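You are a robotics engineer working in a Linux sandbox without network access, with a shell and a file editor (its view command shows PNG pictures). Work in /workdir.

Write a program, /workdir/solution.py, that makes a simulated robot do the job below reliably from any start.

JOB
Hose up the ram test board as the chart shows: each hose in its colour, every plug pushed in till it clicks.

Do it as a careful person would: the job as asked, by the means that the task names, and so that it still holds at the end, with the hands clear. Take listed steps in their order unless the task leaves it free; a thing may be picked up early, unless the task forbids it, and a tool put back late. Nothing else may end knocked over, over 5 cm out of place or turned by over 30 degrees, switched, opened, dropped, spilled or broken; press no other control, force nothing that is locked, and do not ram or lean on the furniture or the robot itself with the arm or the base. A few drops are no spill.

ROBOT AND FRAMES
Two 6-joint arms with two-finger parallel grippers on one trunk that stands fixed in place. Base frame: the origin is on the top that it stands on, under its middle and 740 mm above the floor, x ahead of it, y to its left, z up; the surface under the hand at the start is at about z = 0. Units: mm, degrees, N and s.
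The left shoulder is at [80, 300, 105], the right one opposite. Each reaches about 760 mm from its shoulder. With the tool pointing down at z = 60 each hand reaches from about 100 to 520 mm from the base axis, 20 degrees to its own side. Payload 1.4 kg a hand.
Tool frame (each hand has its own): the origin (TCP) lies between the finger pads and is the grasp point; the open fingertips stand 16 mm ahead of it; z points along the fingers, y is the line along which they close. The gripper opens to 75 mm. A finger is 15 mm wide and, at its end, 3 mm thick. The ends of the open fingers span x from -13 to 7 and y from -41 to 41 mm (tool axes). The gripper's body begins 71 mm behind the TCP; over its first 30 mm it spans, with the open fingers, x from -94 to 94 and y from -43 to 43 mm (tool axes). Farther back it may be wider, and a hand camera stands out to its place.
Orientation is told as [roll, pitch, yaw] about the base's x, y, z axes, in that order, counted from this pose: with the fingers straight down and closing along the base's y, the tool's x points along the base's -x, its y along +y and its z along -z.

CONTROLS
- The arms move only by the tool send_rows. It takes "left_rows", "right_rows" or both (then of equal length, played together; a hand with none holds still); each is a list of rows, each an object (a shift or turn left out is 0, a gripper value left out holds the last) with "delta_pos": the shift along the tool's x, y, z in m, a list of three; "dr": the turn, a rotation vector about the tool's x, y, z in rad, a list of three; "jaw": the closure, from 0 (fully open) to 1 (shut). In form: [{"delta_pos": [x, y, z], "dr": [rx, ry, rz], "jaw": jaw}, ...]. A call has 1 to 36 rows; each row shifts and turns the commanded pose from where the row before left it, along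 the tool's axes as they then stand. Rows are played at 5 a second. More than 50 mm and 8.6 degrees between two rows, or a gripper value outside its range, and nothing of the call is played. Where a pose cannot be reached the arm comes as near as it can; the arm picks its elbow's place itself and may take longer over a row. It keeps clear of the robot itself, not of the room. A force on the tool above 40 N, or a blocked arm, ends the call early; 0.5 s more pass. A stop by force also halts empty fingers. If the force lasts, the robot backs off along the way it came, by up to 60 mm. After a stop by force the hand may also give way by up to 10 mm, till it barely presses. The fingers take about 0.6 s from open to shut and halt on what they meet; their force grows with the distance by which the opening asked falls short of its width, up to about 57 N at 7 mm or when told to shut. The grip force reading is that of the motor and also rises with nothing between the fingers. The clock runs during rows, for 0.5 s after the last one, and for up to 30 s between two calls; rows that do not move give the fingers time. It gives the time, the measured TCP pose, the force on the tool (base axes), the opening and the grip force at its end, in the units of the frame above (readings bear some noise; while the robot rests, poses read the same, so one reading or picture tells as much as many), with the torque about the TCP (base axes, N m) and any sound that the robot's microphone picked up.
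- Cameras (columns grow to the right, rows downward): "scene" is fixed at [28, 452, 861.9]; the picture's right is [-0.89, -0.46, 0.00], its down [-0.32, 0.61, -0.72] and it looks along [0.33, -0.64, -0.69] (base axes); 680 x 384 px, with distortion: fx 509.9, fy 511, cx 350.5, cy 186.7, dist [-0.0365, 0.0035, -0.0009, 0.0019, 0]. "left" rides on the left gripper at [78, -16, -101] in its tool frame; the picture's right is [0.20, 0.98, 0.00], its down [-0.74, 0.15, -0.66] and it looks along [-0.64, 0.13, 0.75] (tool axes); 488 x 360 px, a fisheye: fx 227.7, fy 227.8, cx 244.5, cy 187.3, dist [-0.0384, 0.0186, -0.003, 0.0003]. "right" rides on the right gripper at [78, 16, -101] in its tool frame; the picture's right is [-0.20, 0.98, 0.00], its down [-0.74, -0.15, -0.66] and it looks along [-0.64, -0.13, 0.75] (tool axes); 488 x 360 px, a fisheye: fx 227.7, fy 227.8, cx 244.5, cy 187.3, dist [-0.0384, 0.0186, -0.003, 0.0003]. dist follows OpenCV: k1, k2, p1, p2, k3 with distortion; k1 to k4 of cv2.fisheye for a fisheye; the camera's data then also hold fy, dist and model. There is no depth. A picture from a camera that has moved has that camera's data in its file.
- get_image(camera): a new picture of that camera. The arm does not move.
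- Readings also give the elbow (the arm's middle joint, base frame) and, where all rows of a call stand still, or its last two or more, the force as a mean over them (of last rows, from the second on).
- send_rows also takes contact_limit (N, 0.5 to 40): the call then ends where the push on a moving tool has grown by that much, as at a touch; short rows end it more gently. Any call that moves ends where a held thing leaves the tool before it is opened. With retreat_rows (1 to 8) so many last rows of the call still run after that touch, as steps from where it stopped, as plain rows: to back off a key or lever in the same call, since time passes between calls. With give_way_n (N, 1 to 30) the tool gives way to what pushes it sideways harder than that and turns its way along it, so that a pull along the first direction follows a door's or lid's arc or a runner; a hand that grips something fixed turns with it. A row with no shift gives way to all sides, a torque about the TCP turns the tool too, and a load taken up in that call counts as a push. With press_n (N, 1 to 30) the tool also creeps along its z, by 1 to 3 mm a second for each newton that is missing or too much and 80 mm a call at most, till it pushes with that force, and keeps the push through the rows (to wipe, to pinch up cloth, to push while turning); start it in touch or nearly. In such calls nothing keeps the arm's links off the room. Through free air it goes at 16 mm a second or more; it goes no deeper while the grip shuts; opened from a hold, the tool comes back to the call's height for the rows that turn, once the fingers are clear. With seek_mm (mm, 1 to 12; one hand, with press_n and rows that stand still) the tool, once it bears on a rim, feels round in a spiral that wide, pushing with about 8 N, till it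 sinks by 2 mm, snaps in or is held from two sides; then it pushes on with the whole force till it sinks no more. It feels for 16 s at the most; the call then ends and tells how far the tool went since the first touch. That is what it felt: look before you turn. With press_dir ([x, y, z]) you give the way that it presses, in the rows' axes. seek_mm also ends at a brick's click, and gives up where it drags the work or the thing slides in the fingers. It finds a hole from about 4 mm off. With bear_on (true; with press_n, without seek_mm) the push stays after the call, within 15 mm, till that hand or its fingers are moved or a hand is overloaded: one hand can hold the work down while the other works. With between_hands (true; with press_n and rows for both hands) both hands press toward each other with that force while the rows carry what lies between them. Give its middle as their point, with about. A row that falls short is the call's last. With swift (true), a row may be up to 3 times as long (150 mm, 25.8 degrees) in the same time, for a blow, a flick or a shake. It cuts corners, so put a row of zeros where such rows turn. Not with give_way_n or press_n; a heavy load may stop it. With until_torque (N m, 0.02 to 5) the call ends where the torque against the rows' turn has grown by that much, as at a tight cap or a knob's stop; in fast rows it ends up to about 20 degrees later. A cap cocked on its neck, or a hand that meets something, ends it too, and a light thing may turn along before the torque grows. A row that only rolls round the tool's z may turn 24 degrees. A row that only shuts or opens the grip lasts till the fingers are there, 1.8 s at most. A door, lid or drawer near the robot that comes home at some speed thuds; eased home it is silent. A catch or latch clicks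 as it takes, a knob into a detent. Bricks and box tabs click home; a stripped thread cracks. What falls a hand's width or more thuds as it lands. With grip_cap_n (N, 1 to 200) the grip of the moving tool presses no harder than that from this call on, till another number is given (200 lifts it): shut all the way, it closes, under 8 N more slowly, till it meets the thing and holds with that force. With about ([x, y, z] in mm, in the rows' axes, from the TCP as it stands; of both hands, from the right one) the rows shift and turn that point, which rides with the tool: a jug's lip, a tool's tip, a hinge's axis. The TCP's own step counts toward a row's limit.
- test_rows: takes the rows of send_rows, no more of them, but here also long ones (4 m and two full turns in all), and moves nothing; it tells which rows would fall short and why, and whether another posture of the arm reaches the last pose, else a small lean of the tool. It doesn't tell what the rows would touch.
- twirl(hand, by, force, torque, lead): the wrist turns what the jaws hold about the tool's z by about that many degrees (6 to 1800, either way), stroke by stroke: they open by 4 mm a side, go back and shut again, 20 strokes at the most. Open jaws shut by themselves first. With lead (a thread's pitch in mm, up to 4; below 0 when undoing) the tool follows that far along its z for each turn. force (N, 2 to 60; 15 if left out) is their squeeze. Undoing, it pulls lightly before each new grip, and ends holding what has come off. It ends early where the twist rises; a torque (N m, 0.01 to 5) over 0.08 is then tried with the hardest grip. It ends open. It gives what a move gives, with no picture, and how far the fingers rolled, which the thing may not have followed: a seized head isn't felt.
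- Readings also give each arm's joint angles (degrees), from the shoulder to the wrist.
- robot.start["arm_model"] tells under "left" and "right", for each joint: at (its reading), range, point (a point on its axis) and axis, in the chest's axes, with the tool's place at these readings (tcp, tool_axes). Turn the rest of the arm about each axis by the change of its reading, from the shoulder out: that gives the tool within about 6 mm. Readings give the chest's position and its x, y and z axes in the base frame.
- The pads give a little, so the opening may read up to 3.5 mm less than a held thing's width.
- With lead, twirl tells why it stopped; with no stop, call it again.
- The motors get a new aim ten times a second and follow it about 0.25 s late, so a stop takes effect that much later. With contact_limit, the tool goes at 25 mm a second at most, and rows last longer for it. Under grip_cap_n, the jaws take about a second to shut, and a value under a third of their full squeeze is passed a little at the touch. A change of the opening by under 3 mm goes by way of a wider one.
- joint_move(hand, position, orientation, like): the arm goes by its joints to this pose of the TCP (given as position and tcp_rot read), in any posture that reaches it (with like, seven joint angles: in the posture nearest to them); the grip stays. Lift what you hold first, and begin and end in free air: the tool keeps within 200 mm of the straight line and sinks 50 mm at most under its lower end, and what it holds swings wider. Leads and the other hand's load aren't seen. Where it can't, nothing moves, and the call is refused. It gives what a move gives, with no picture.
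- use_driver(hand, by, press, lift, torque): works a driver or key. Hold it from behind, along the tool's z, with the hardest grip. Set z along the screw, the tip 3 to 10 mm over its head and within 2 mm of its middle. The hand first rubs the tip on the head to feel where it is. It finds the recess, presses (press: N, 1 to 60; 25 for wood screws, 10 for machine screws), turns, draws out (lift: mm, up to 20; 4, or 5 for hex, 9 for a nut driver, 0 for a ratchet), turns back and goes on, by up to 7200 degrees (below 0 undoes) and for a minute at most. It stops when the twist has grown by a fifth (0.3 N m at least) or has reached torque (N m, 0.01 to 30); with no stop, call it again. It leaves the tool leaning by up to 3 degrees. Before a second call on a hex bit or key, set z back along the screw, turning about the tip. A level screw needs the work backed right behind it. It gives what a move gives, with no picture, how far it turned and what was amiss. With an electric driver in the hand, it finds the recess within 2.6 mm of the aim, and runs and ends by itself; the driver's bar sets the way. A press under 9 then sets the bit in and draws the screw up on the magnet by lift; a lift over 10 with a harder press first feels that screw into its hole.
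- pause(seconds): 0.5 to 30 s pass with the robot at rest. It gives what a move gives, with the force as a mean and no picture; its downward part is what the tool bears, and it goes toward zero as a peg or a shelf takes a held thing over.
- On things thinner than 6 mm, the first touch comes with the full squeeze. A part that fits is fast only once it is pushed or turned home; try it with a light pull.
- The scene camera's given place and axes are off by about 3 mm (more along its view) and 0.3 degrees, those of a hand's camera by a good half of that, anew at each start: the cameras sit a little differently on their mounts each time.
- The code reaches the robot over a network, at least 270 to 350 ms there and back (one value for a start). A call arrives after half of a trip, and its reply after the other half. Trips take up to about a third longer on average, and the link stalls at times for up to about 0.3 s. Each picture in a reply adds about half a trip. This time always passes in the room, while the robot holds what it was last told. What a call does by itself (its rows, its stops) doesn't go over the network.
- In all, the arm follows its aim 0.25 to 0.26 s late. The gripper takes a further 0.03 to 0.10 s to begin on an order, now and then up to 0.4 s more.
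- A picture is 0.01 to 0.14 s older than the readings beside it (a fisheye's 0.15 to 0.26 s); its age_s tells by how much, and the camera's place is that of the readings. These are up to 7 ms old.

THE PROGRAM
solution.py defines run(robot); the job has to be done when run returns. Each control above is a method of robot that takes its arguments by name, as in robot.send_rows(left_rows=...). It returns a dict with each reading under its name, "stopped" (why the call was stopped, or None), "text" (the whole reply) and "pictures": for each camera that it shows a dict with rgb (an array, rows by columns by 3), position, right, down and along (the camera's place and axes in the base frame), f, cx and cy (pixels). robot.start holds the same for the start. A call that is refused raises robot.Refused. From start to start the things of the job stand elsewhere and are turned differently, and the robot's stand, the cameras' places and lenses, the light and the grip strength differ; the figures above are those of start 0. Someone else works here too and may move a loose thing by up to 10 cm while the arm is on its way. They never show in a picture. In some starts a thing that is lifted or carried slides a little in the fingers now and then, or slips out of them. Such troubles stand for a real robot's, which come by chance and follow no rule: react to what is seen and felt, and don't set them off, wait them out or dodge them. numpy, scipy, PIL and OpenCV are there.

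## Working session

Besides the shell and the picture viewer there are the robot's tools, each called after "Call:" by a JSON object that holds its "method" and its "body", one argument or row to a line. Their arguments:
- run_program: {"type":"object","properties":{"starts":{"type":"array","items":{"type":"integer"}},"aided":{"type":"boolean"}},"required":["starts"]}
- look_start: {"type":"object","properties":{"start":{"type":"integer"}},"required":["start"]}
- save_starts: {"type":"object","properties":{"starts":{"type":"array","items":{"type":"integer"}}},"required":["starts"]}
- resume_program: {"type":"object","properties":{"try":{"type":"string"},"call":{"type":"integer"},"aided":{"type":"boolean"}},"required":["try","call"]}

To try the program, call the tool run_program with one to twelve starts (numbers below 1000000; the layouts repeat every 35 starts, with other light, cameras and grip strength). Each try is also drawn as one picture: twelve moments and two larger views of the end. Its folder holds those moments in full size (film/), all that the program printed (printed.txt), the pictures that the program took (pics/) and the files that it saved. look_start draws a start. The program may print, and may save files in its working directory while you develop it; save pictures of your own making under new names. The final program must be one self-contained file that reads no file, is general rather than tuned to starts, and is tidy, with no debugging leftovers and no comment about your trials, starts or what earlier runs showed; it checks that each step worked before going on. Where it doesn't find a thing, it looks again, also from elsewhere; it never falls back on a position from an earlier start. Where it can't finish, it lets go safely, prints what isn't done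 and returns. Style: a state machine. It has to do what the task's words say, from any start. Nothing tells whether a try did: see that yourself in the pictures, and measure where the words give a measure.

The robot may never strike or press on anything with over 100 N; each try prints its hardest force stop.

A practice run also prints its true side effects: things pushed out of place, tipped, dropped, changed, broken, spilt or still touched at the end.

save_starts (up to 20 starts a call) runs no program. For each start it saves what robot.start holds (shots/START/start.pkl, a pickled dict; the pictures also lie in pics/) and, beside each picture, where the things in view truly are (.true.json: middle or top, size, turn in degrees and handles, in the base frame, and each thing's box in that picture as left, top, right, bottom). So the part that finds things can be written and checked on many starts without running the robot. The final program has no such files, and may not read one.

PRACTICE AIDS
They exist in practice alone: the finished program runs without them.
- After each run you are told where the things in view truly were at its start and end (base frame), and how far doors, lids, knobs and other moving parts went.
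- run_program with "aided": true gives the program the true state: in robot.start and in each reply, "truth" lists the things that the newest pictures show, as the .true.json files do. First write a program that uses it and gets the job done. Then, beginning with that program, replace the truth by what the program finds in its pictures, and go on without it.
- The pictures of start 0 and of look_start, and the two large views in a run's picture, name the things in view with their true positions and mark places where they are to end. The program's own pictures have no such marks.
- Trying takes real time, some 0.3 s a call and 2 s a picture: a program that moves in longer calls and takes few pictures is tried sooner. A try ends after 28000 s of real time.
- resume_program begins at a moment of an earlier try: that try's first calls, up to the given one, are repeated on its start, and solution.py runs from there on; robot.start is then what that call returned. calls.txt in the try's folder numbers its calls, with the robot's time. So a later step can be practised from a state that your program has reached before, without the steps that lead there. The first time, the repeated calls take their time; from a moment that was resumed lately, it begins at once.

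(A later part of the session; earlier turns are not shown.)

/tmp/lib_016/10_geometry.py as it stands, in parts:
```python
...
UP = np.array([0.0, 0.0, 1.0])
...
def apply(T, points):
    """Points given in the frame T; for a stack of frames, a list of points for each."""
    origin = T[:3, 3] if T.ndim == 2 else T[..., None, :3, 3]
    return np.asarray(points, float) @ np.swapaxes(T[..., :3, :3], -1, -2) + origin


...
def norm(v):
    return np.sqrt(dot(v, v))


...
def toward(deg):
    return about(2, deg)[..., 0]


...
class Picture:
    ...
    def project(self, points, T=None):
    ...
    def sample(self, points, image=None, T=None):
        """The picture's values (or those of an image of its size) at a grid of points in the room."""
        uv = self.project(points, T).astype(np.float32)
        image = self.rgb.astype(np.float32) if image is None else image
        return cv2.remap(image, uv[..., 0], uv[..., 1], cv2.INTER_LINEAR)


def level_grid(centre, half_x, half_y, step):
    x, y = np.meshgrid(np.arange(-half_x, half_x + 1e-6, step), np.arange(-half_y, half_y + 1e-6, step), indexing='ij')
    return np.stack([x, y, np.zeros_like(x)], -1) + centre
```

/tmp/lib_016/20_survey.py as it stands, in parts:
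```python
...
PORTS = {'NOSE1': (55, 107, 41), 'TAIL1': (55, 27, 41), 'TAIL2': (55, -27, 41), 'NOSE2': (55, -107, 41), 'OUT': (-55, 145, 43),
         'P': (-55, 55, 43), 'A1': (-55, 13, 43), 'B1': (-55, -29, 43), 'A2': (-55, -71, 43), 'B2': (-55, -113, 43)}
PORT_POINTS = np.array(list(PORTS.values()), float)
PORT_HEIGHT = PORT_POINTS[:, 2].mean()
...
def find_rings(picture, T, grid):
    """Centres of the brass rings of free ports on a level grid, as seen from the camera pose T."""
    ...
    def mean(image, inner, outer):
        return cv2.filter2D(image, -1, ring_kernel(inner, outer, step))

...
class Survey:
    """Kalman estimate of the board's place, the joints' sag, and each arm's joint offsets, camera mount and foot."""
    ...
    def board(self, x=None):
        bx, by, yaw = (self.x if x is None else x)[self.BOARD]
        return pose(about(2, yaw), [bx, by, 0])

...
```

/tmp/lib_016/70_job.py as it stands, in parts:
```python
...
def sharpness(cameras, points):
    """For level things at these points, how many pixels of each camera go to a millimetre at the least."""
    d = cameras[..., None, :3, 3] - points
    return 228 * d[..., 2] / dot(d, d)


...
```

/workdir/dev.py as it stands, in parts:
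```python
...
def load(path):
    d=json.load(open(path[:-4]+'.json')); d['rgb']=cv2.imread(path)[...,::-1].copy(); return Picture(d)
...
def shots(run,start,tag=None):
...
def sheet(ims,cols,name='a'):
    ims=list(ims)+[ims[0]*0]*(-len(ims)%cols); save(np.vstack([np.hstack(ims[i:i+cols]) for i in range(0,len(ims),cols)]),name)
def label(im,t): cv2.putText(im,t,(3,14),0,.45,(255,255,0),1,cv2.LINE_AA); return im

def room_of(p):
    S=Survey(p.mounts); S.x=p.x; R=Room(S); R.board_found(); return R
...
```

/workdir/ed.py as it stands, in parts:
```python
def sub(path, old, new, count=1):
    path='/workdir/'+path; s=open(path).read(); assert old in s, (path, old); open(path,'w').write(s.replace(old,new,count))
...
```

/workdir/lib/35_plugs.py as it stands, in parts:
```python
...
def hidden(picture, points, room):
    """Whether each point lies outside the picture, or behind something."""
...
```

```bash
cd /workdir; cat exp/00_dev.py exp/e8.py; cat ed.py mk.sh mk_all.sh; cat dev.py; cat q41.py
```

```text
import os, time, pickle, re, traceback
np.set_printoptions(precision=1, suppress=True, linewidth=200)
START = int(re.findall(r'start(\d+)', os.getcwd())[-1]) if 'start' in os.getcwd() else 0
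LOGF = open('log.txt', 'a'); SPY = None; PICS = {}; T0 = time.time()
def log(*a):
    print(f'[{SPY.n} {SPY.t:.0f}]' if SPY else '', *a, file=LOGF, flush=True)
class Spy:
    def __init__(s, robot):
        global SPY; SPY = s
        s.robot = robot; s.start = robot.start; s.Refused = robot.Refused; s.truth = robot.start.get('truth') or []; s.n = 0; s.t = 0; s.keys = set(robot.start)
    def __getattr__(s, name):
        def call(**kw):
            s.n += 1
            try: r = getattr(s.robot, name)(**kw)
            except s.Refused as e: log('   REFUSED', name, str(e)[:200]); raise
            s.t = r.get('t') or s.t
            if r.get('truth'): s.truth = r['truth']
            new = {k: r[k] for k in r if k not in s.keys and 'joints allow' not in k and k != 'taken' and 'mean force' not in k and 'stop' not in k and 'first touch' not in k and str(r[k]) != 'snap'}
            if new or r.get('stopped') and 'seek_mm' not in kw: log('   call', name, (r.get('stopped') or '')[:90], str(new)[:300])
            s.last = r
            return r
        return call
def plugs(colour=''):
    return sorted([t for t in SPY.truth if t['name'].endswith('hose plug') and t['name'].startswith(colour)], key=lambda t: t['centre'][0])
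def brief(ps): return [([int(v) for v in t['centre']], int(t['yaw']), t['tilt']) for t in ps]
_look = Rig.look; TAG = ['']
def look(self, hand, reach=12):
    p = _look(self, hand, reach)
    PICS[SPY.n] = dict({k: v for k, v in p.__dict__.items() if k not in ('rgb', 'shares')}, tag=TAG[0], x=self.survey.x.copy(), truth=SPY.truth, mounts=self.survey.mounts)
    p.n = SPY.n; pickle.dump(PICS, open('pics.pkl', 'wb'))
    a = self.arms[hand]
    if p.ports and np.abs(self.survey.wobble / Survey.WOBBLE).max() > 2.5 or TAG[0] == 'calibrate' and not p.ports: log('look', hand, TAG[0], p.ports, self.survey.x[:3], self.survey.wobble if p.ports else '', 'lag', a.joints() - a.aim)
    return p
Rig.look = look
def explain(rig, joints):
    out = []
    for hand, q in joints.items():
        c, r, room, T = arm_balls(hand, q, rig.arms[hand].reading('opening')); o = OTHER[hand]
        oc, orad, _, _ = arm_balls(o, joints.get(o, rig.arms[o].goal()), rig.arms[o].reading('opening'))
        for name, d in (('hard', rig.room.hard(c[:-2]) - r[:-2]), ('arm', ball_distance(c[:-2], oc, orad) - r[:-2]), ('soft', rig.room.soft(c[:-2]) - r[:-2]), ('own', ball_distance(c[:HAND], c[HAND + NEAR_LINKS + 1:], r[HAND + NEAR_LINKS + 1:]) - r[:HAND])):
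            if d.min() < 15: out.append(f'{name} {d.min():.0f}@{d.argmin()}')
        out.append(f'{hand} {q.round()} tcp {T[:3, 3].round()} slack {slack(q):.0f};')
    return ' '.join(out) + f' crowd {rig.crowding(joints):.2f}'
_route = Rig.route
def route(self, goals):
    try: return _route(self, goals)
    except Setback:
        log('NO ROUTE from', explain(self, {h: self.arms[h].goal() for h in goals}), '\n   to', explain(self, goals))
        import sys; L = sys.exc_info()[2].tb_next.tb_frame.f_locals
        for i, j in zip(L['way'], L['way'][1:]):
            ln = L['line'](i, j); t = L['tight'](ln, 0); log('   edge', i, j, int(L['costs'][i, j]), int(L['lengths'][i, j]), explain(self, dict(zip(L['hands'], ln[t.argmax()]))))
        raise
Rig.route = route

JOB = None
def parts_of(job): return dict(job=job, rig=job.rig, survey=job.survey, room=job.room, left=job.arms['left'], right=job.arms['right'])
def snapshot(job, name):
    D = {k: {a: v for a, v in o.__dict__.items() if a not in ('rig', 'arms', 'survey', 'room', 'robot')} for k, o in parts_of(job).items()}
    D['rig']['state'] = {k: v for k, v in job.rig.state.items() if k != 'pictures'}
    pickle.dump((name, D, SPY.t, SPY.truth), open(f'snap_{SPY.n}.pkl', 'wb'))
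def restore(robot, run, n):
    name, D, t, truth = pickle.load(open(f'/workdir/runs/{run}/snap_{n}.pkl', 'rb'))
    robot.start = pickle.load(open('/workdir/shots/0/start.pkl', 'rb')); job = Job(robot); robot.keys |= set(robot.start); robot.n = n; robot.t = t; robot.truth = truth
    for k, o in parts_of(job).items(): o.__dict__.update(D[k])
    FOOT.update({h: job.survey.foot(h, job.survey.x) for h in SIDE})
    first = [getattr(job, name)]; decide = job.decide
    def once(): return first.pop() if first else decide()
    once.__name__ = 'decide'; job.decide = once
    return job
def main(robot, limit=1e9, patience=6, resume=None):
    global JOB, PATIENCE, LIMIT
    robot = Spy(robot); job = JOB = restore(robot, *resume) if resume else Job(robot)
    PATIENCE = patience; LIMIT = limit + robot.t
    try: job.run()
    except TimeoutError: pass
    except Exception: log(traceback.format_exc())
    log('END left', len(job.hoses), 'real', round(time.time() - T0), 'cpu', round(time.process_time()))
def traced(name):
    f = getattr(Job, name)
    def g(self, *a, **k):
        TAG[0] = name; t = time.process_time()
        if name not in ('plan', 'find_board', 'calibrate'): snapshot(self, name)
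        if name not in ('search', 'plan'): log('STATE', name, self.hoses[0] if self.hoses else '', self.holders(), self.rig.anchor or '')
        try: return f(self, *a, **k)
        except (Setback, SPY.Refused) as e: log('  SETBACK', name, str(e)[:150], 'line', [fr.lineno for fr in traceback.extract_tb(e.__traceback__)][1:], [fr.name for fr in traceback.extract_tb(e.__traceback__)][2:]); raise
    g.__name__ = name; setattr(Job, name, g)
for _n in 'find_board calibrate plan search pick show hand_over let_go plug_first plug_second lay_down finish'.split(): traced(_n)
def near_truth(plug):
    c = along(plug, 21); ps = plugs()
    if not ps: return ''
    t = min(ps, key=lambda t: norm(c - t['centre'])); return f"truth {t['name'][:5]} {np.array(t['centre']) - c} tilt {t['tilt']} yaw {t['yaw']}"
_inspect = Job.inspect
def inspect(self, hand, guess, radius):
    log('  inspect', hand, along(guess, 21), f'hd {heading(guess[:3, 2]):.0f}')
    try: plug, pictures = _inspect(self, hand, guess, radius)
    except Setback: log('  lost; truth', brief(plugs(self.colour))); raise
    log('  found', along(plug, 21), 'off', along(plug, 21) - along(guess, 21), f'hd {heading(plug[:3, 2]):.0f} tilt {np.degrees(np.arccos(plug[2, 2])):.0f} scores', [round(float(score_of([p], self.colour, plug)), 2) for p in pictures], near_truth(plug))
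    for p in pictures: PICS[p.n]['plug'] = plug
    if self.rig.dangling: P = self.held(); log(f'  held {P[:3, 3]} x_z {P[2, 0]:.2f} rise {np.degrees(np.arcsin(P[2, 2])):.0f} drift', (plug[:3, 3] - hanging(P)[0]) @ about(2, heading(leaning(P))))
    return plug, pictures
Job.inspect = inspect
_refine = refine
def refine(pictures, colour, plug, level=False):
    out = _refine(pictures, colour, plug, level)
    if len(pictures) == 4 or len(pictures) == 1 and TAG[0] == 'pick': PICS[pictures[-1].n]['plug'] = out; log('  exact', along(out, 21) - along(plug, 21), f'{np.degrees(norm(out[:3, 2] - plug[:3, 2])):.1f}', [round(float(score_of([p], colour, out)), 2) for p in pictures])
    return out
_take = Job.take
def take(self, hand, plug, pictures, tool, opening):
    try: _take(self, hand, plug, pictures, tool, opening)
    finally:
        a = self.arms[hand]; T = a.tool()
        log('  take', hand, 'op', a.reading('opening'), f'hd {heading(T[:3, 1]) - 90:.0f}', '' if a.grip is None else f'slant {slant_of(a.grip):.0f} at {along(a.grip, BITE)} tipz {apply(T, [[-13, 0, 16], [7, 0, 16]])[:, 2].min():.1f} crowd {self.rig.crowding({hand: a.goal()}, reaching=True):.2f}')
        if a.grip is not None and len(self.holders()) == 2:
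            o = self.arms[OTHER[hand]]; P = o.tool() @ o.grip; log(f'  twist {110 * self.twist_cost(o.hand, P, heading(T[:3, 2])) ** .5:.0f} holder at {P[:3, 3]} rise {np.degrees(np.arcsin(P[2, 2])):.0f} hd {heading(P[:3, 2]):.0f}')
Job.take = take
def tipstate(arm, truth=False):
    port = JOB.survey.port(JOB.port_for(arm.hand)); P = arm.tool() @ arm.grip; R = about(2, heading(arm.tool()[:3, 2]))
    s = f"{(P[:3, 3] - port) @ R} lean {np.degrees(P[:3, 2] @ R)[:2]} op {arm.reading('opening')} {SPY.last.get('heard') or ''}"
    if truth and plugs():
        SPY.get_image(camera=arm.hand); t = min(plugs(), key=lambda t: norm(along(P, 21) - t['centre'])); s += f" truth {(t['centre'] - along(P, 21)) @ R} z {t['centre'][2]} tilt {t['tilt']}"
    return s
_feel, _push, _sync = Arm.feel, Arm.push, Arm.sync
def feel(self, plug, radius, rows):
    log('  PORT', JOB.port_for(self.hand), self.hand, f'hd {heading(self.tool()[:3, 2]):.0f} slant {slant_of(self.grip):.0f} crowd {self.rig.crowding({self.hand: self.goal()}):.2f} hover', tipstate(self, True))
    _feel(self, plug, radius, rows); log('   felt', radius, tipstate(self))
def push(self, plug, force, tilt):
    _push(self, plug, force, tilt); log('   push', force, tipstate(self, 'snap' not in str(SPY.last.get('heard'))))
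def sync(self):
    was, q, t = self.adrift, self.joints(), SPY.t; _sync(self)
    if was: log('   sync', self.hand, self.joints() - q, round(SPY.t - t, 1))
Arm.feel, Arm.push, Arm.sync = feel, push, sync

_choose = Rig.choose
def choose(self, poses, cost, limit=0.7, **options):
    out = _choose(self, poses, cost, limit, **options)
    import sys; who = sys._getframe(1).f_code.co_name
    if out[0] is None and who in ('plug_first', 'meeting', 'hand_over', 'hoist', 'view', 'rest') + WATCH:
        if not len(cost): log('  NO CANDIDATES', who); return out
        J = {h: inverse(h, T if T.ndim == 4 else T[:, None]) for h, T in poses.items()}; sl = np.min([slack(q).min(1) for q in J.values()], 0); ok = np.flatnonzero(sl > 10 - 8 * limit)[:1500]
        if not len(ok): log('  NO CHOICE', who, 'best slack', sl.max().round(1), {h: q[sl.argmax()][slack(q[sl.argmax()]).argmin()] for h, q in J.items()}); return out
        t = self.crowding({h: q[ok] for h, q in J.items()}, **options); i = t.max(1).argmin()
        log('  NO CHOICE', who, len(ok), t[i].round(2).tolist(), explain(self, {h: q[ok[i], t[i].argmax()] for h, q in J.items()}))
    return out
Rig.choose = choose; WATCH = ()

_play = Rig.play; DQ = []
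def play(self, paths, opening=None, **options):
    n = {h: len(a.barred) for h, a in self.arms.items()}
    try: _play(self, paths, opening, **options)
    except Setback:
        for h in paths:
            if len(self.arms[h].barred) > n[h] or 'force' in (SPY.last.get('stopped') or '') or 'block' in (SPY.last.get('stopped') or ''):
                log('   CUT', explain(self, {h: self.arms[h].goal()}), 'path', paths[h][::max(len(paths[h]) // 4, 1)].round().tolist(), 'other', self.arms[OTHER[h]].goal(), 'F', self.arms[h].reading('force'))
        raise
    for h in paths: a = self.arms[h]; DQ.append((h, a.joints(), a.aim, a.reading('force'), a.reading('moment')))
    pickle.dump(DQ, open('dq.pkl', 'wb'))
    if SPY.t > LIMIT: raise TimeoutError
Rig.play = play; LIMIT = 1e9

def run(robot): main(robot, 1400, 7)
def sub(path, old, new, count=1):
    path='/workdir/'+path; s=open(path).read(); assert old in s, (path, old); open(path,'w').write(s.replace(old,new,count))
def swap(path, start, end, new):
    path='/workdir/'+path; s=open(path).read(); a=s.index(start); b=s.index(end,a) if end else len(s); open(path,'w').write(s[:a]+new+s[b:])
#!/bin/bash
cd /workdir; cat lib/*.py exp/00_dev.py exp/$1.py > solution.py; python3 -c "import ast;ast.parse(open('solution.py').read())"
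#!/bin/bash
cd /workdir; echo "$@" | tr ' ' '\n' | OMP_NUM_THREADS=1 OPENBLAS_NUM_THREADS=1 xargs -P2 -I{} sh -c 'python3 mock.py {} > /tmp/mock{}.out 2>&1'
for s in "$@"; do echo "$s: $(grep -h 'hoses known' /tmp/mock$s.out) $(grep -E 'STATE' /tmp/mock_start$s/log.txt | grep -v -E 'calibrate|find_board' | awk '{print $4}' | sed 's/hand_over/H/;s/pick/p/;s/plug_first/1/;s/plug_second/2/;s/let_go/LG/;s/lay_down/LD/;s/finish/F/' | tr -d '\n') $(tail -1 /tmp/mock_start$s/log.txt)"; grep SETBACK /tmp/mock_start$s/log.txt | cut -d' ' -f5- | cut -c1-110| sort | uniq -c; done
import json,glob,os,pickle,sys
for f in sorted(glob.glob('/workdir/lib/*.py')): exec(compile(open(f).read(),f,'exec'))
np.set_printoptions(precision=2,suppress=True,linewidth=200)
def load(path):
    d=json.load(open(path[:-4]+'.json')); d['rgb']=cv2.imread(path)[...,::-1].copy(); return Picture(d)
def rundir(run,start=None): return glob.glob(f'/workdir/runs/{run:03d}_start{"*" if start is None else start}')[0]
def pic(run,start,n):
    return load([f for f in glob.glob(rundir(run,start)+'/pics/*.png') if int(os.path.basename(f).split('_')[0])==n][0])
def save(im,name='a',s=1):
    im=np.clip(im,0,255).astype(np.uint8)
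    if s!=1: im=cv2.resize(im,None,fx=s,fy=s,interpolation=cv2.INTER_CUBIC)
    cv2.imwrite(f'/workdir/view/{name}.png',im[...,::-1] if im.ndim==3 else im)
BOARDS={**{k:(230,-120) for k in(7,34)},28:(228,-166),29:(242,-22),8:(284,-169),26:(284,-169),0:(385,-270),30:(385,-270),6:(385,-215),33:(385,-215),18:(340,-226),**{k:(383,-70) for k in(4,21,24,32)},31:(380,-120),**{k:(338,-122) for k in(16,17,25)},1:(336,-166)}
def board_of(s): return BOARDS.get(s%35,(385,30))
def shots(run,start,tag=None):
    d=rundir(run,start); out=[]; woods={h:[] for h in SIDE}
    fs=sorted(glob.glob(d+'/pics/*.png'),key=lambda f:int(os.path.basename(f).split('_')[0]))[3:]
    by=dict(zip([int(l.split()[0]) for l in open(d+'/calls.txt') if 'get_image' in l],fs))
    for n,a in pickle.load(open(d+'/pics.pkl','rb')).items():
        f=by[n]
        p=Picture.__new__(Picture); p.__dict__.update(a); p.n=n; p.rgb=cv2.imread(f)[...,::-1].copy(); out.append(p)
        w=wood_colour(p.rgb); woods[p.hand]+=[w] if w is not None else []; p.gain=WOOD/np.median(woods[p.hand] or [WOOD],0)
    out=[p for p in out if not tag or p.tag.startswith(tag)]
    for p in out: p.shares=shares(p.rgb*p.gain)
    return out

def draw(im,p,plug,col=(0,255,0),k=1,off=(0,0)):
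    a=plug[:3,2]; side=unit(np.cross(a,p.T[:3,3]-plug[:3,3]))
    prof=[(0,2.2),(10,2.2),(10,7.2),(22,7.2),(22,6.5),(38,6.5),(42,3),(65,3)]; pts=[along(plug,s)+u*side for s,u in prof]+[along(plug,s)-u*side for s,u in prof[::-1]]
    cv2.polylines(im,[(((p.project(np.array(pts))-off+.5)*k-.5)*16).astype(np.int32)],True,col,1,cv2.LINE_AA,4)
def crop(p,plug,half=30,k=4,more=()):
    c=p.project(along(plug,30)).round().astype(int); im=cv2.getRectSubPix(p.rgb,(2*half+1,2*half+1),tuple(map(float,c))); im=cv2.resize(im,None,fx=k,fy=k,interpolation=cv2.INTER_CUBIC)
    draw(im,p,plug,k=k,off=c-half)
    for m in more: draw(im,p,m,(255,0,255),k=k,off=c-half)
    return im
def sheet(ims,cols,name='a'):
    ims=list(ims)+[ims[0]*0]*(-len(ims)%cols); save(np.vstack([np.hstack(ims[i:i+cols]) for i in range(0,len(ims),cols)]),name)
def label(im,t): cv2.putText(im,t,(3,14),0,.45,(255,255,0),1,cv2.LINE_AA); return im

def room_of(p):
    S=Survey(p.mounts); S.x=p.x; R=Room(S); R.board_found(); return R
def to_truth(p,s): return np.eye(4)
from dev import *
import re
rows=[];ims=[]
for d in sorted(glob.glob('/workdir/runs/016_start*')):
    s=int(d.split('start')[1]); L=open(d+'/log.txt').read().split('\n'); st=''; ev=[]
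    for i,l in enumerate(L):
        if 'STATE' in l: st=l.split()[3]; col=(re.findall(r"\('(\w+)'",l)+[''])[0]
        if '  found' in l: nf=int(l[1:].split()[0])
        if '  take' in l and st=='hand_over' and 'no free way' not in L[i+1] and 'out of reach' not in L[i+1]: ev.append((nf,int(l[1:].split()[0]),col,'ok' if 'slant' in l else 'moved' if 'moved' in L[i+1] else 'MISS',l))
    try: P={p.n:p for p in shots(16,s,'hand_over')}
    except KeyError: continue
    for nf,n,col,res,l in ev:
        pair=[p for k,p in P.items() if nf-9<k<=nf and hasattr(p,'plug')][-2:]; near=[p for k,p in P.items() if nf<k<n][-1]
        plug=pair[-1].plug; pts=trace(pair,col,plug); h=near.hand
        S=Survey(near.mounts); S.x=near.x; T=backed(near.T@inv(S.mount(h)),-55)
        fing=FINGER+[0,20,0,0,0]; parts=np.concatenate([fing,fing*[1,-1,1,1,1],PALM*[1,SIDE[h],1,1,1]])
        loc=apply(inv(T),pts); cl=ball_distance(loc[3:],parts[:,:3],parts[:,3])-3; sl=slant_of(inv(T)@plug)
        rows.append((cl.min(),f'{s}:{n} {col} {res} clear {cl.min():.0f} at {cl.argmin()+3} slant {sl:.0f} bulge {norm(apply(inv(plug),pts[-1])[:2]):.0f}'))
        for p in pair:
            im=p.rgb.copy()
            for u in p.project(pts[::2]): cv2.circle(im,tuple((u*16).astype(int)),16,(0,255,0),-1,cv2.LINE_AA,4)
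            c=p.project(along(plug,75)); ims.append(label(cv2.getRectSubPix(im,(182,220),tuple(map(float,c))),f'{s}:{n} {res} {cl.min():.0f}'))
for _,r in sorted(rows): print(r)
sheet(ims[:48],8,'a'); sheet(ims[48:96],8,'b')
```

```bash
cd /workdir; python3 - <<'E'
from ed import *
sub('q41.py',"        pair=[p","        if not [k for k in P if nf<k<n] or not [k for k,p in P.items() if nf-9<k<=nf and hasattr(p,'plug')]: continue\n        pair=[p")
E
time python3 q41.py; cat mock.py mock_extra.py
```

```text
35:178 orange MISS clear -17 at 19 slant 52 bulge 26
40:130 black MISS clear -16 at 19 slant 56 bulge 46
39:254 orange MISS clear -14 at 19 slant 52 bulge 50
41:269 orange MISS clear -14 at 19 slant 52 bulge 23
44:356 blue MISS clear -14 at 19 slant 52 bulge 8
41:169 orange MISS clear -14 at 19 slant 52 bulge 32
44:318 blue MISS clear -13 at 19 slant 52 bulge 10
47:277 blue MISS clear -12 at 18 slant 52 bulge 28
39:311 orange MISS clear -12 at 19 slant 52 bulge 55
41:248 orange MISS clear -11 at 19 slant 52 bulge 22
35:227 orange ok clear -11 at 19 slant 52 bulge 12
43:309 orange MISS clear -11 at 21 slant 52 bulge 43
44:337 blue MISS clear -11 at 19 slant 52 bulge 9
43:259 orange MISS clear -10 at 20 slant 52 bulge 43
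39:293 orange MISS clear -10 at 20 slant 52 bulge 56
44:144 orange MISS clear -10 at 19 slant 52 bulge 8
44:374 blue ok clear -10 at 19 slant 52 bulge 9
35:155 orange MISS clear -9 at 19 slant 52 bulge 35
43:333 orange MISS clear -9 at 20 slant 52 bulge 41
44:241 orange ok clear -9 at 19 slant 52 bulge 6
41:228 orange MISS clear -9 at 19 slant 52 bulge 23
35:197 orange MISS clear -8 at 19 slant 52 bulge 36
39:331 orange MISS clear -7 at 16 slant 52 bulge 58
41:208 orange MISS clear -7 at 19 slant 52 bulge 22
42:324 blue MISS clear -7 at 19 slant 52 bulge 12
45:276 orange ok clear -6 at 18 slant 52 bulge 11
41:188 orange MISS clear -6 at 19 slant 52 bulge 18
42:155 orange ok clear -6 at 19 slant 56 bulge 8
40:150 black MISS clear -6 at 19 slant 56 bulge 17
44:161 orange ok clear -6 at 19 slant 52 bulge 4
45:168 orange ok clear -6 at 18 slant 52 bulge 8
42:177 orange ok clear -5 at 19 slant 52 bulge 5
47:168 orange ok clear -4 at 19 slant 52 bulge 14
56:162 orange ok clear -4 at 19 slant 52 bulge 5
51:303 blue ok clear -3 at 18 slant 52 bulge 14
47:298 blue ok clear -3 at 18 slant 52 bulge 20
56:216 blue ok clear -2 at 19 slant 52 bulge 7
45:144 orange ok clear -1 at 19 slant 56 bulge 7
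41:144 orange ok clear -1 at 19 slant 56 bulge 6
56:139 orange ok clear -0 at 19 slant 56 bulge 7
42:346 blue ok clear 1 at 19 slant 52 bulge 12
51:181 orange ok clear 2 at 18 slant 52 bulge 11
47:83 black ok clear 2 at 19 slant 56 bulge 7
42:261 orange ok clear 2 at 18 slant 52 bulge 21
39:115 black ok clear 3 at 18 slant 56 bulge 10
51:157 orange ok clear 5 at 18 slant 56 bulge 12
39:213 orange ok clear 5 at 19 slant 56 bulge 6
56:277 blue ok clear 5 at 19 slant 58 bulge 11
45:79 black ok clear 5 at 18 slant 56 bulge 12
43:70 black ok clear 5 at 18 slant 56 bulge 7
51:358 blue ok clear 5 at 18 slant 58 bulge 14
56:362 blue ok clear 6 at 18 slant 56 bulge 18
47:349 blue ok clear 7 at 18 slant 58 bulge 14
47:143 orange ok clear 7 at 19 slant 56 bulge 10
42:80 black ok clear 8 at 18 slant 56 bulge 10
43:221 orange ok clear 8 at 18 slant 56 bulge 8
40:105 black ok clear 8 at 18 slant 56 bulge 7
35:133 orange ok clear 8 at 18 slant 58 bulge 8
45:354 blue ok clear 9 at 18 slant 58 bulge 9
40:200 black MISS clear 9 at 19 slant 56 bulge 9
35:72 black ok clear 10 at 18 slant 56 bulge 18
56:76 black ok clear 13 at 17 slant 56 bulge 25
41:78 black ok clear 13 at 18 slant 56 bulge 14
44:79 black ok clear 13 at 18 slant 56 bulge 22
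43:140 black ok clear 13 at 16 slant 56 bulge 36
51:94 black ok clear 13 at 18 slant 56 bulge 14
"""Kinematic mock: no pictures, the survey learns the true board at once."""
import sys,os,pickle,json,glob,runpy,numpy as np
st=int(sys.argv[1]); os.makedirs(f'/tmp/mock_start{st}',exist_ok=True); os.chdir(f'/tmp/mock_start{st}')
if os.path.exists('log.txt'): os.remove('log.txt')
G={}; exec(compile(open("/workdir/solution.py").read(),"/workdir/solution.py","exec"),G); globals().update({k:v for k,v in G.items() if not k.startswith('__')})
BOARDS={**{k:(230,-120) for k in(7,34)},28:(228,-166),29:(242,-22),8:(284,-169),26:(284,-169),0:(385,-270),30:(385,-270),6:(385,-215),33:(385,-215),18:(340,-226),**{k:(383,-70) for k in(4,21,24,32)},31:(380,-120),**{k:(338,-122) for k in(16,17,25)},1:(336,-166)}
B=BOARDS.get(st%35,(385,30))
class Mock:
    class Refused(Exception): pass
    def __init__(s):
        s.start=pickle.load(open(f'/workdir/shots/{st%35}/start.pkl','rb')); s.t=0
        s.start['truth']=list({(t['name'],tuple(t['centre'])):t for f in glob.glob(f'/workdir/shots/{st%35}/pics/*.true.json') for t in json.load(open(f))['things']}.values())
        s.T={h:forward(h,np.delete(s.start[h+'_joint angles'],2)) for h in SIDE}; s.o={h:75 for h in SIDE}
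        s.M={h:inv(s.T[h])@Picture(s.start['pictures'][h]).T for h in SIDE}
    def rep(s):
        r=dict(s.start,t=round(s.t,1),stopped=None,text='',pictures={})
        for h in SIDE: r[h+'_joint angles']=np.insert(inverse(h,s.T[h]),2,0).tolist(); r[h+'_opening']=s.o[h]; r[h+'_position']=s.T[h][:3,3].tolist()
        return r
    def send_rows(s,**kw):
        for h in SIDE:
            rows=kw.get(h+'_rows',[]); assert len(rows)<=36
            for r in rows:
                d=np.array(r.get('delta_pos',[0,0,0]))*1000; a=np.degrees(r.get('dr',[0,0,0])); assert norm(d)<50 and norm(a)<8.6,(d,a)
                s.T[h]=nudged(s.T[h],np.r_[a,d])
                if slack(inverse(h,s.T[h]))<-2: log('LIMIT',h,inverse(h,s.T[h]))
                if 'jaw' in r: assert 0<=r['jaw']<=1; s.o[h]=max(75*(1-r['jaw']),14.9)
            n=len(rows) or locals().get('n',0)
        s.t+=.8+.2*n; r=s.rep()
        if sys._getframe(5).f_code.co_name=='push' or sys._getframe(4).f_code.co_name=='push': r['heard']='snap'
        return r
    def pause(s,seconds): s.t+=seconds; return s.rep()
    def get_image(s,camera):
        p=dict(s.start['pictures'][camera]); s.t+=.4
        if camera in SIDE:
            T=s.T[camera]@s.M[camera]; p.update(position=T[:3,3],right=T[:3,0],down=T[:3,1],along=T[:3,2],rgb=p['rgb']*0+100)
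        return dict(stopped=None,pictures={camera:p},truth=s.start['truth'])
def learn(self,hand,q,picture,free,reach):
    picture.T=self.camera(hand,q,self.x); uv=picture.project(PORT_POINTS[free]+[*B,0]); n=int(((uv[:,1]>5)&(uv[:,1]<150)&(abs(uv[:,0]-244)<190)).sum())
    if n<(7 if reach>100 else 3): return 0
    self.x[:2]=B; return n
Survey.wobble=0; Survey.learn=learn
if os.path.exists('/workdir/mock_extra.py'): exec(open('/workdir/mock_extra.py').read())
m=Mock(); run(m); print('mock ok',st,round(m.t))
# oracle world for the kinematic mock
W={'loose':[], 'free':None}
for t in {tuple(t['centre']):t for t in Mock().start['truth'] if t['name'].endswith('air hose')}.values():
    c=np.array(t['corners'],float); i,j=np.unravel_index(norm(c[:,None]-c).argmax(),(4,4)); ax=unit((c[j]-c[i])*[1,1,0])
    if not any(h[0]==t['name'].split()[0] and norm(h[1][0][:3,3]+h[1][1][:3,3]-c[i]-c[j])<25 for h in W['loose']):
        W['loose'].append((t['name'].split()[0],[plug_pose(c[i]*[1,1,0]+7.5*UP-11*ax,ax),plug_pose(c[j]*[1,1,0]+7.5*UP+11*ax,-ax)]))
def world(colour):
    J=G['JOB']; out=[p for c,ps in W['loose'] if c==colour for p in ps]
    if J.rig.dangling: a=J.arms[J.rig.dangling]; out.append(pose(np.eye(3),hanging(a.tool()@a.grip,np.array([30,-45,15]))[0]))
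    if W['free'] is not None and colour==J.colour: out.append(W['free'])
    return out
def find_plugs(pictures,colour,points,axes,count,level=False):
    return [(0.9,p) for p in world(colour) if len(points) and norm((points-along(p,31))[:,:2 if len(pictures)==1 else 3]).min()<6]
G['find_plugs']=find_plugs; G['_refine']=lambda pictures,colour,plug,level=False: plug; G['score_of']=lambda *a: 0.9; G['clutter']=lambda *a: 0
_t=G['_take']
def _take(self,hand,plug,*a):
    _t(self,hand,plug,*a); W['loose']=[h for h in W['loose'] if min(norm(p[:3,3]-plug[:3,3]) for p in h[1])>1]; W['free']=None
G['_take']=_take
_ld=Job.lay_down
def lay_down(self):
    r=_ld(self); W['free']=self.leads[-1][1]; return r
Job.lay_down=lay_down
G['shares']=lambda rgb:None; G['pickle']=type('P',(),{'dump':staticmethod(lambda *a:None)}); G['PATIENCE']=5
if len(W['loose'])!=5: print('hoses known',[h[0] for h in W['loose']])
real	0m50.748s
user	0m47.630s
sys	0m0.867s
```

View /workdir/view/a.png

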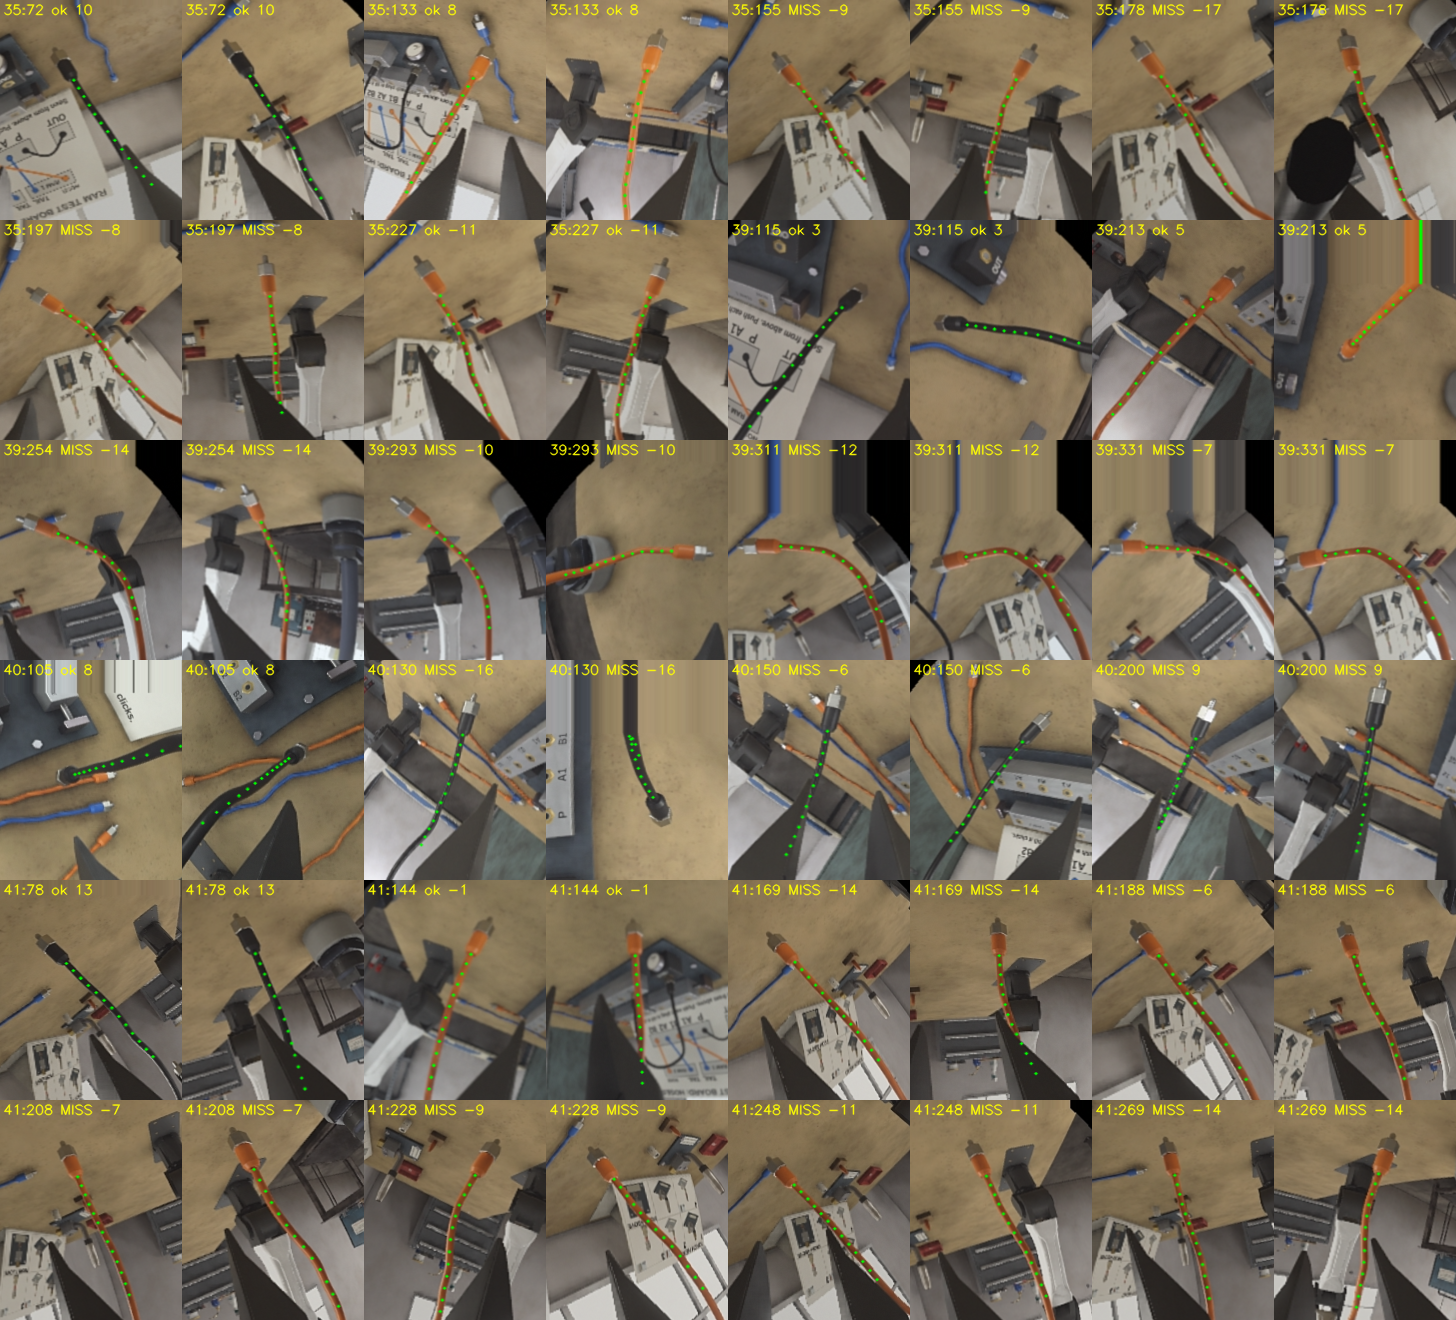

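```bash
cd /workdir; cat > q42.py <<'E'
from dev import *
import re,collections
tot=collections.Counter(); ims=[]
for d in sorted(glob.glob('/workdir/runs/016_start*')):
    s=int(d.split('start')[1])
    try: P=shots(16,s)
    except KeyError: continue
    snaps=sorted((int(f.split('_')[-1][:-4]),f) for f in glob.glob(d+'/snap_*.pkl')); snaps=[(n,pickle.load(open(f,'rb'))[1]['room']['free']) for n,f in snaps]
    for p in P:
        fr=[f for n,f in snaps if n<p.n]
        if not fr or fr[-1].all() or s==43 and p.n>330: continue
        free=fr[-1]; S=Survey(p.mounts); S.x=p.x; R=room_of(p); ports=apply(S.board(),PORT_POINTS)
        vis=(sharpness(p.T,ports)>0.55)&~hidden(p,ports+3*UP,R)
        if not vis.any(): continue
        rings=find_rings(p,p.T,apply(S.board(),level_grid(UP*PORT_HEIGHT,75,165,1.0)))
        dist=norm((ports[:,None]-rings)[...,:2]).min(1) if len(rings) else np.full(10,99)
        for i in np.flatnonzero(vis):
            tot[bool(free[i]),bool(dist[i]<3),bool(dist[i]<5)]+=1
            if not free[i] and dist[i]<5:
                c=p.project(ports[i]); ims.append(label(cv2.resize(cv2.getRectSubPix(p.rgb,(60,60),tuple(map(float,c))),None,fx=3,fy=3),f'{s}:{p.n} {list(PORTS)[i]} {dist[i]:.1f}'))
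print(sorted(tot.items())); 
if ims: sheet(ims[:48],8,'a')
print(len(ims))
E
time python3 q42.py
```

```text
[((False, False, False), 74), ((False, True, True), 72), ((True, False, False), 5), ((True, False, True), 4), ((True, True, True), 235)]
72
real	1m24.492s
user	1m22.142s
sys	0m1.598s
```

View /workdir/view/a.png

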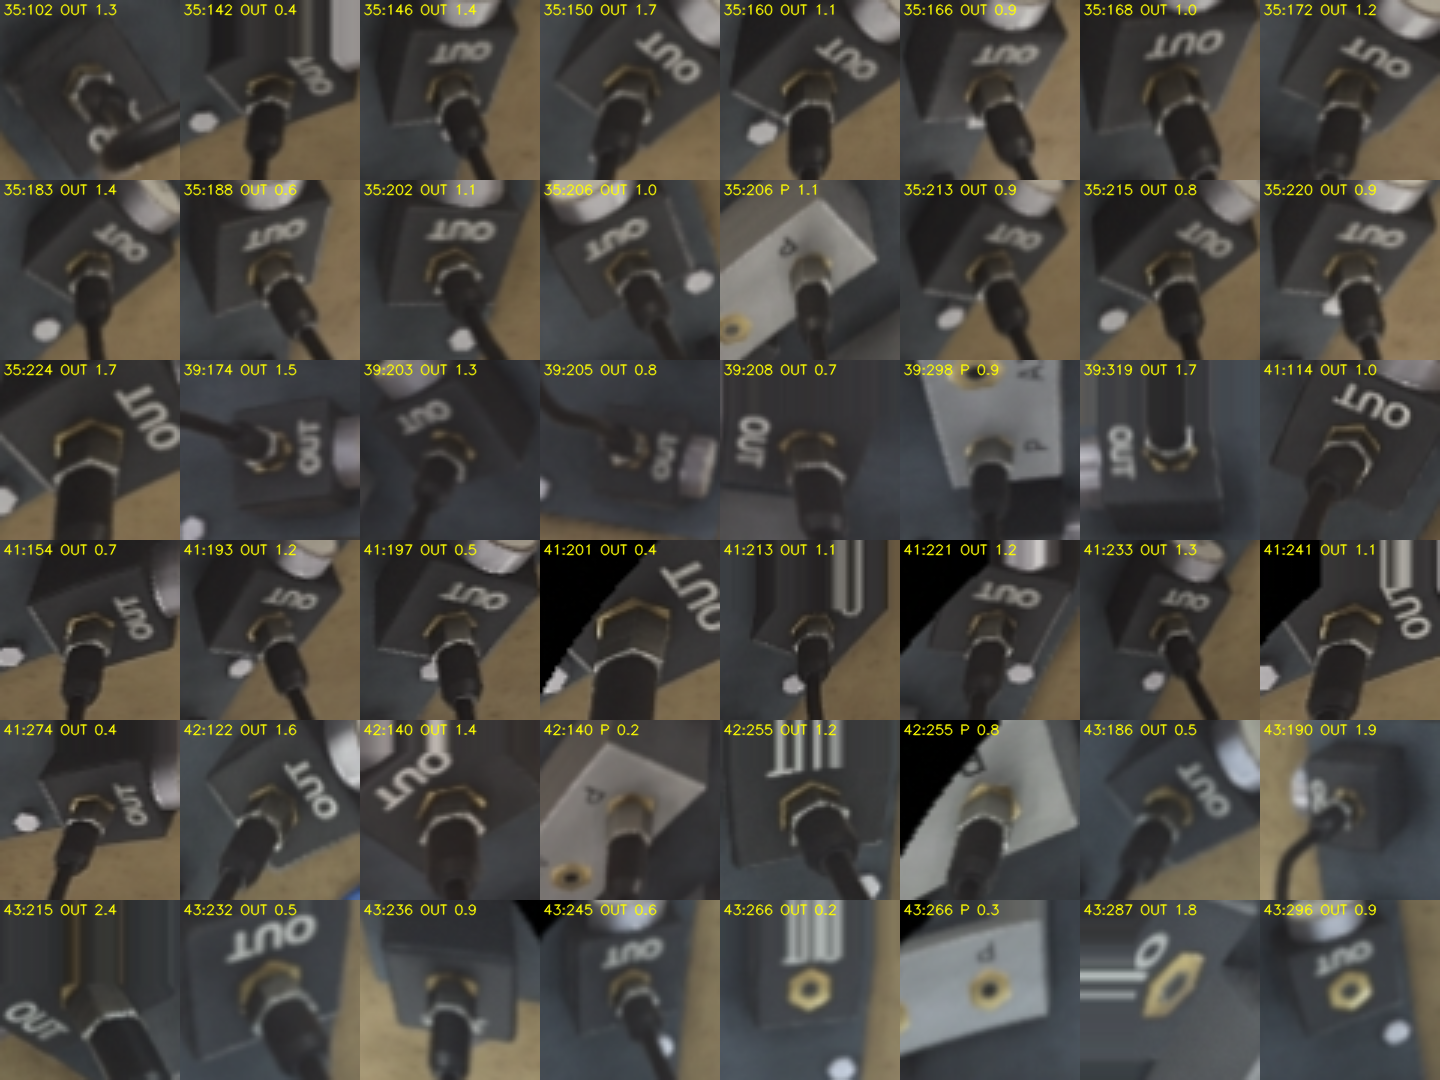

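```bash
cd /workdir; cat > q42.py <<'E'
from dev import *
import re,collections
def bareness(picture, port):
    centres = level_grid(port, 3, 3, 0.75).reshape(-1, 1, 3)
    ring, hole = (picture.sample(centres + r * toward(np.arange(0, 360, 30))) for r in (5.8, 1.0))
    yellow = ((ring[..., 0] + ring[..., 1]) / 2 - ring[..., 2]) / (ring.mean(-1) + 25)
    bright = np.sort(ring[..., 1], 1)[:, 1] / (hole[..., 1].mean(1) + 10)
    green = (ring[..., 1] / (ring[..., 0] + 1)).min(1)
    s = np.minimum(np.sort(yellow, 1)[:, 0] / 0.2, bright / 1.2); i = s.argmax()
    return s[i], np.sort(yellow, 1)[i, 0], bright[i], green[i]
rows=[]
for d in sorted(glob.glob('/workdir/runs/016_start*')):
    s=int(d.split('start')[1])
    try: P=shots(16,s,'XXX') ; 
    except KeyError: continue
    shares_=shares; globals()['shares']=lambda x:None
    import dev; dev.shares=lambda x:None
    P=shots(16,s)
    snaps=sorted((int(f.split('_')[-1][:-4]),f) for f in glob.glob(d+'/snap_*.pkl')); snaps=[(n,pickle.load(open(f,'rb'))[1]['room']['free']) for n,f in snaps]
    for p in P:
        fr=[f for n,f in snaps if n<p.n]
        if not fr or fr[-1].all() or s==43 and p.n>255: continue
        free=fr[-1]; S=Survey(p.mounts); S.x=p.x; R=room_of(p); ports=apply(S.board(),PORT_POINTS)
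        vis=(sharpness(p.T,ports)>0.55)&~hidden(p,ports+3*UP,R)
        for i in np.flatnonzero(vis): rows.append((bool(free[i]),*bareness(p,ports[i]),s,p.n,list(PORTS)[i]))
for f in (False,True):
    a=np.array([r[1:5] for r in rows if r[0]==f]); print(f,len(a)); print(np.percentile(a,[0,2,10,30,50,90,98,100],axis=0).T)
print(sorted([r for r in rows if not r[0]],key=lambda r:-r[1])[:5])
print(collections.Counter(r[-1] for r in rows if not r[0]))
E
time python3 q42.py
```

```text
False 138
[[-3.01 -0.08 -0.02  0.13  0.28  0.5   0.69  0.73]
 [-0.6  -0.02 -0.    0.03  0.06  0.1   0.14  0.38]
 [ 0.33  0.41  0.52  0.69  0.76  0.9   1.    1.05]
 [ 0.48  0.52  0.79  0.84  0.87  0.93  0.96  0.98]]
True 233
[[-0.06  0.14  0.73  0.96  1.09  1.38  1.56  1.79]
 [-0.01  0.03  0.15  0.19  0.22  0.29  0.34  0.39]
 [ 0.    0.77  1.16  1.38  1.52  2.14  2.62  2.82]
 [ 0.    0.8   0.84  0.86  0.87  0.91  0.92  0.95]]
[(False, np.float32(0.7318158), np.float32(0.14972815), np.float32(0.878179), np.float32(0.80841124), 56, 246, 'OUT'), (False, np.float32(0.7262255), np.float32(0.37812957), np.float32(0.87147063), np.float32(0.48429713), 51, 289, 'B1'), (False, np.float32(0.70779735), np.float32(0.14155947), np.float32(0.9421817), np.float32(0.814413), 56, 188, 'OUT'), (False, np.float32(0.68464947), np.float32(0.13731284), np.float32(0.8215794), np.float32(0.4977336), 56, 202, 'B1'), (False, np.float32(0.6487483), np.float32(0.1320707), np.float32(0.77849793), np.float32(0.7957636), 56, 242, 'OUT')]
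Counter({'OUT': 64, 'P': 58, 'B1': 10, 'NOSE1': 3, 'A1': 3})
real	0m21.808s
user	0m21.306s
sys	0m0.676s
```

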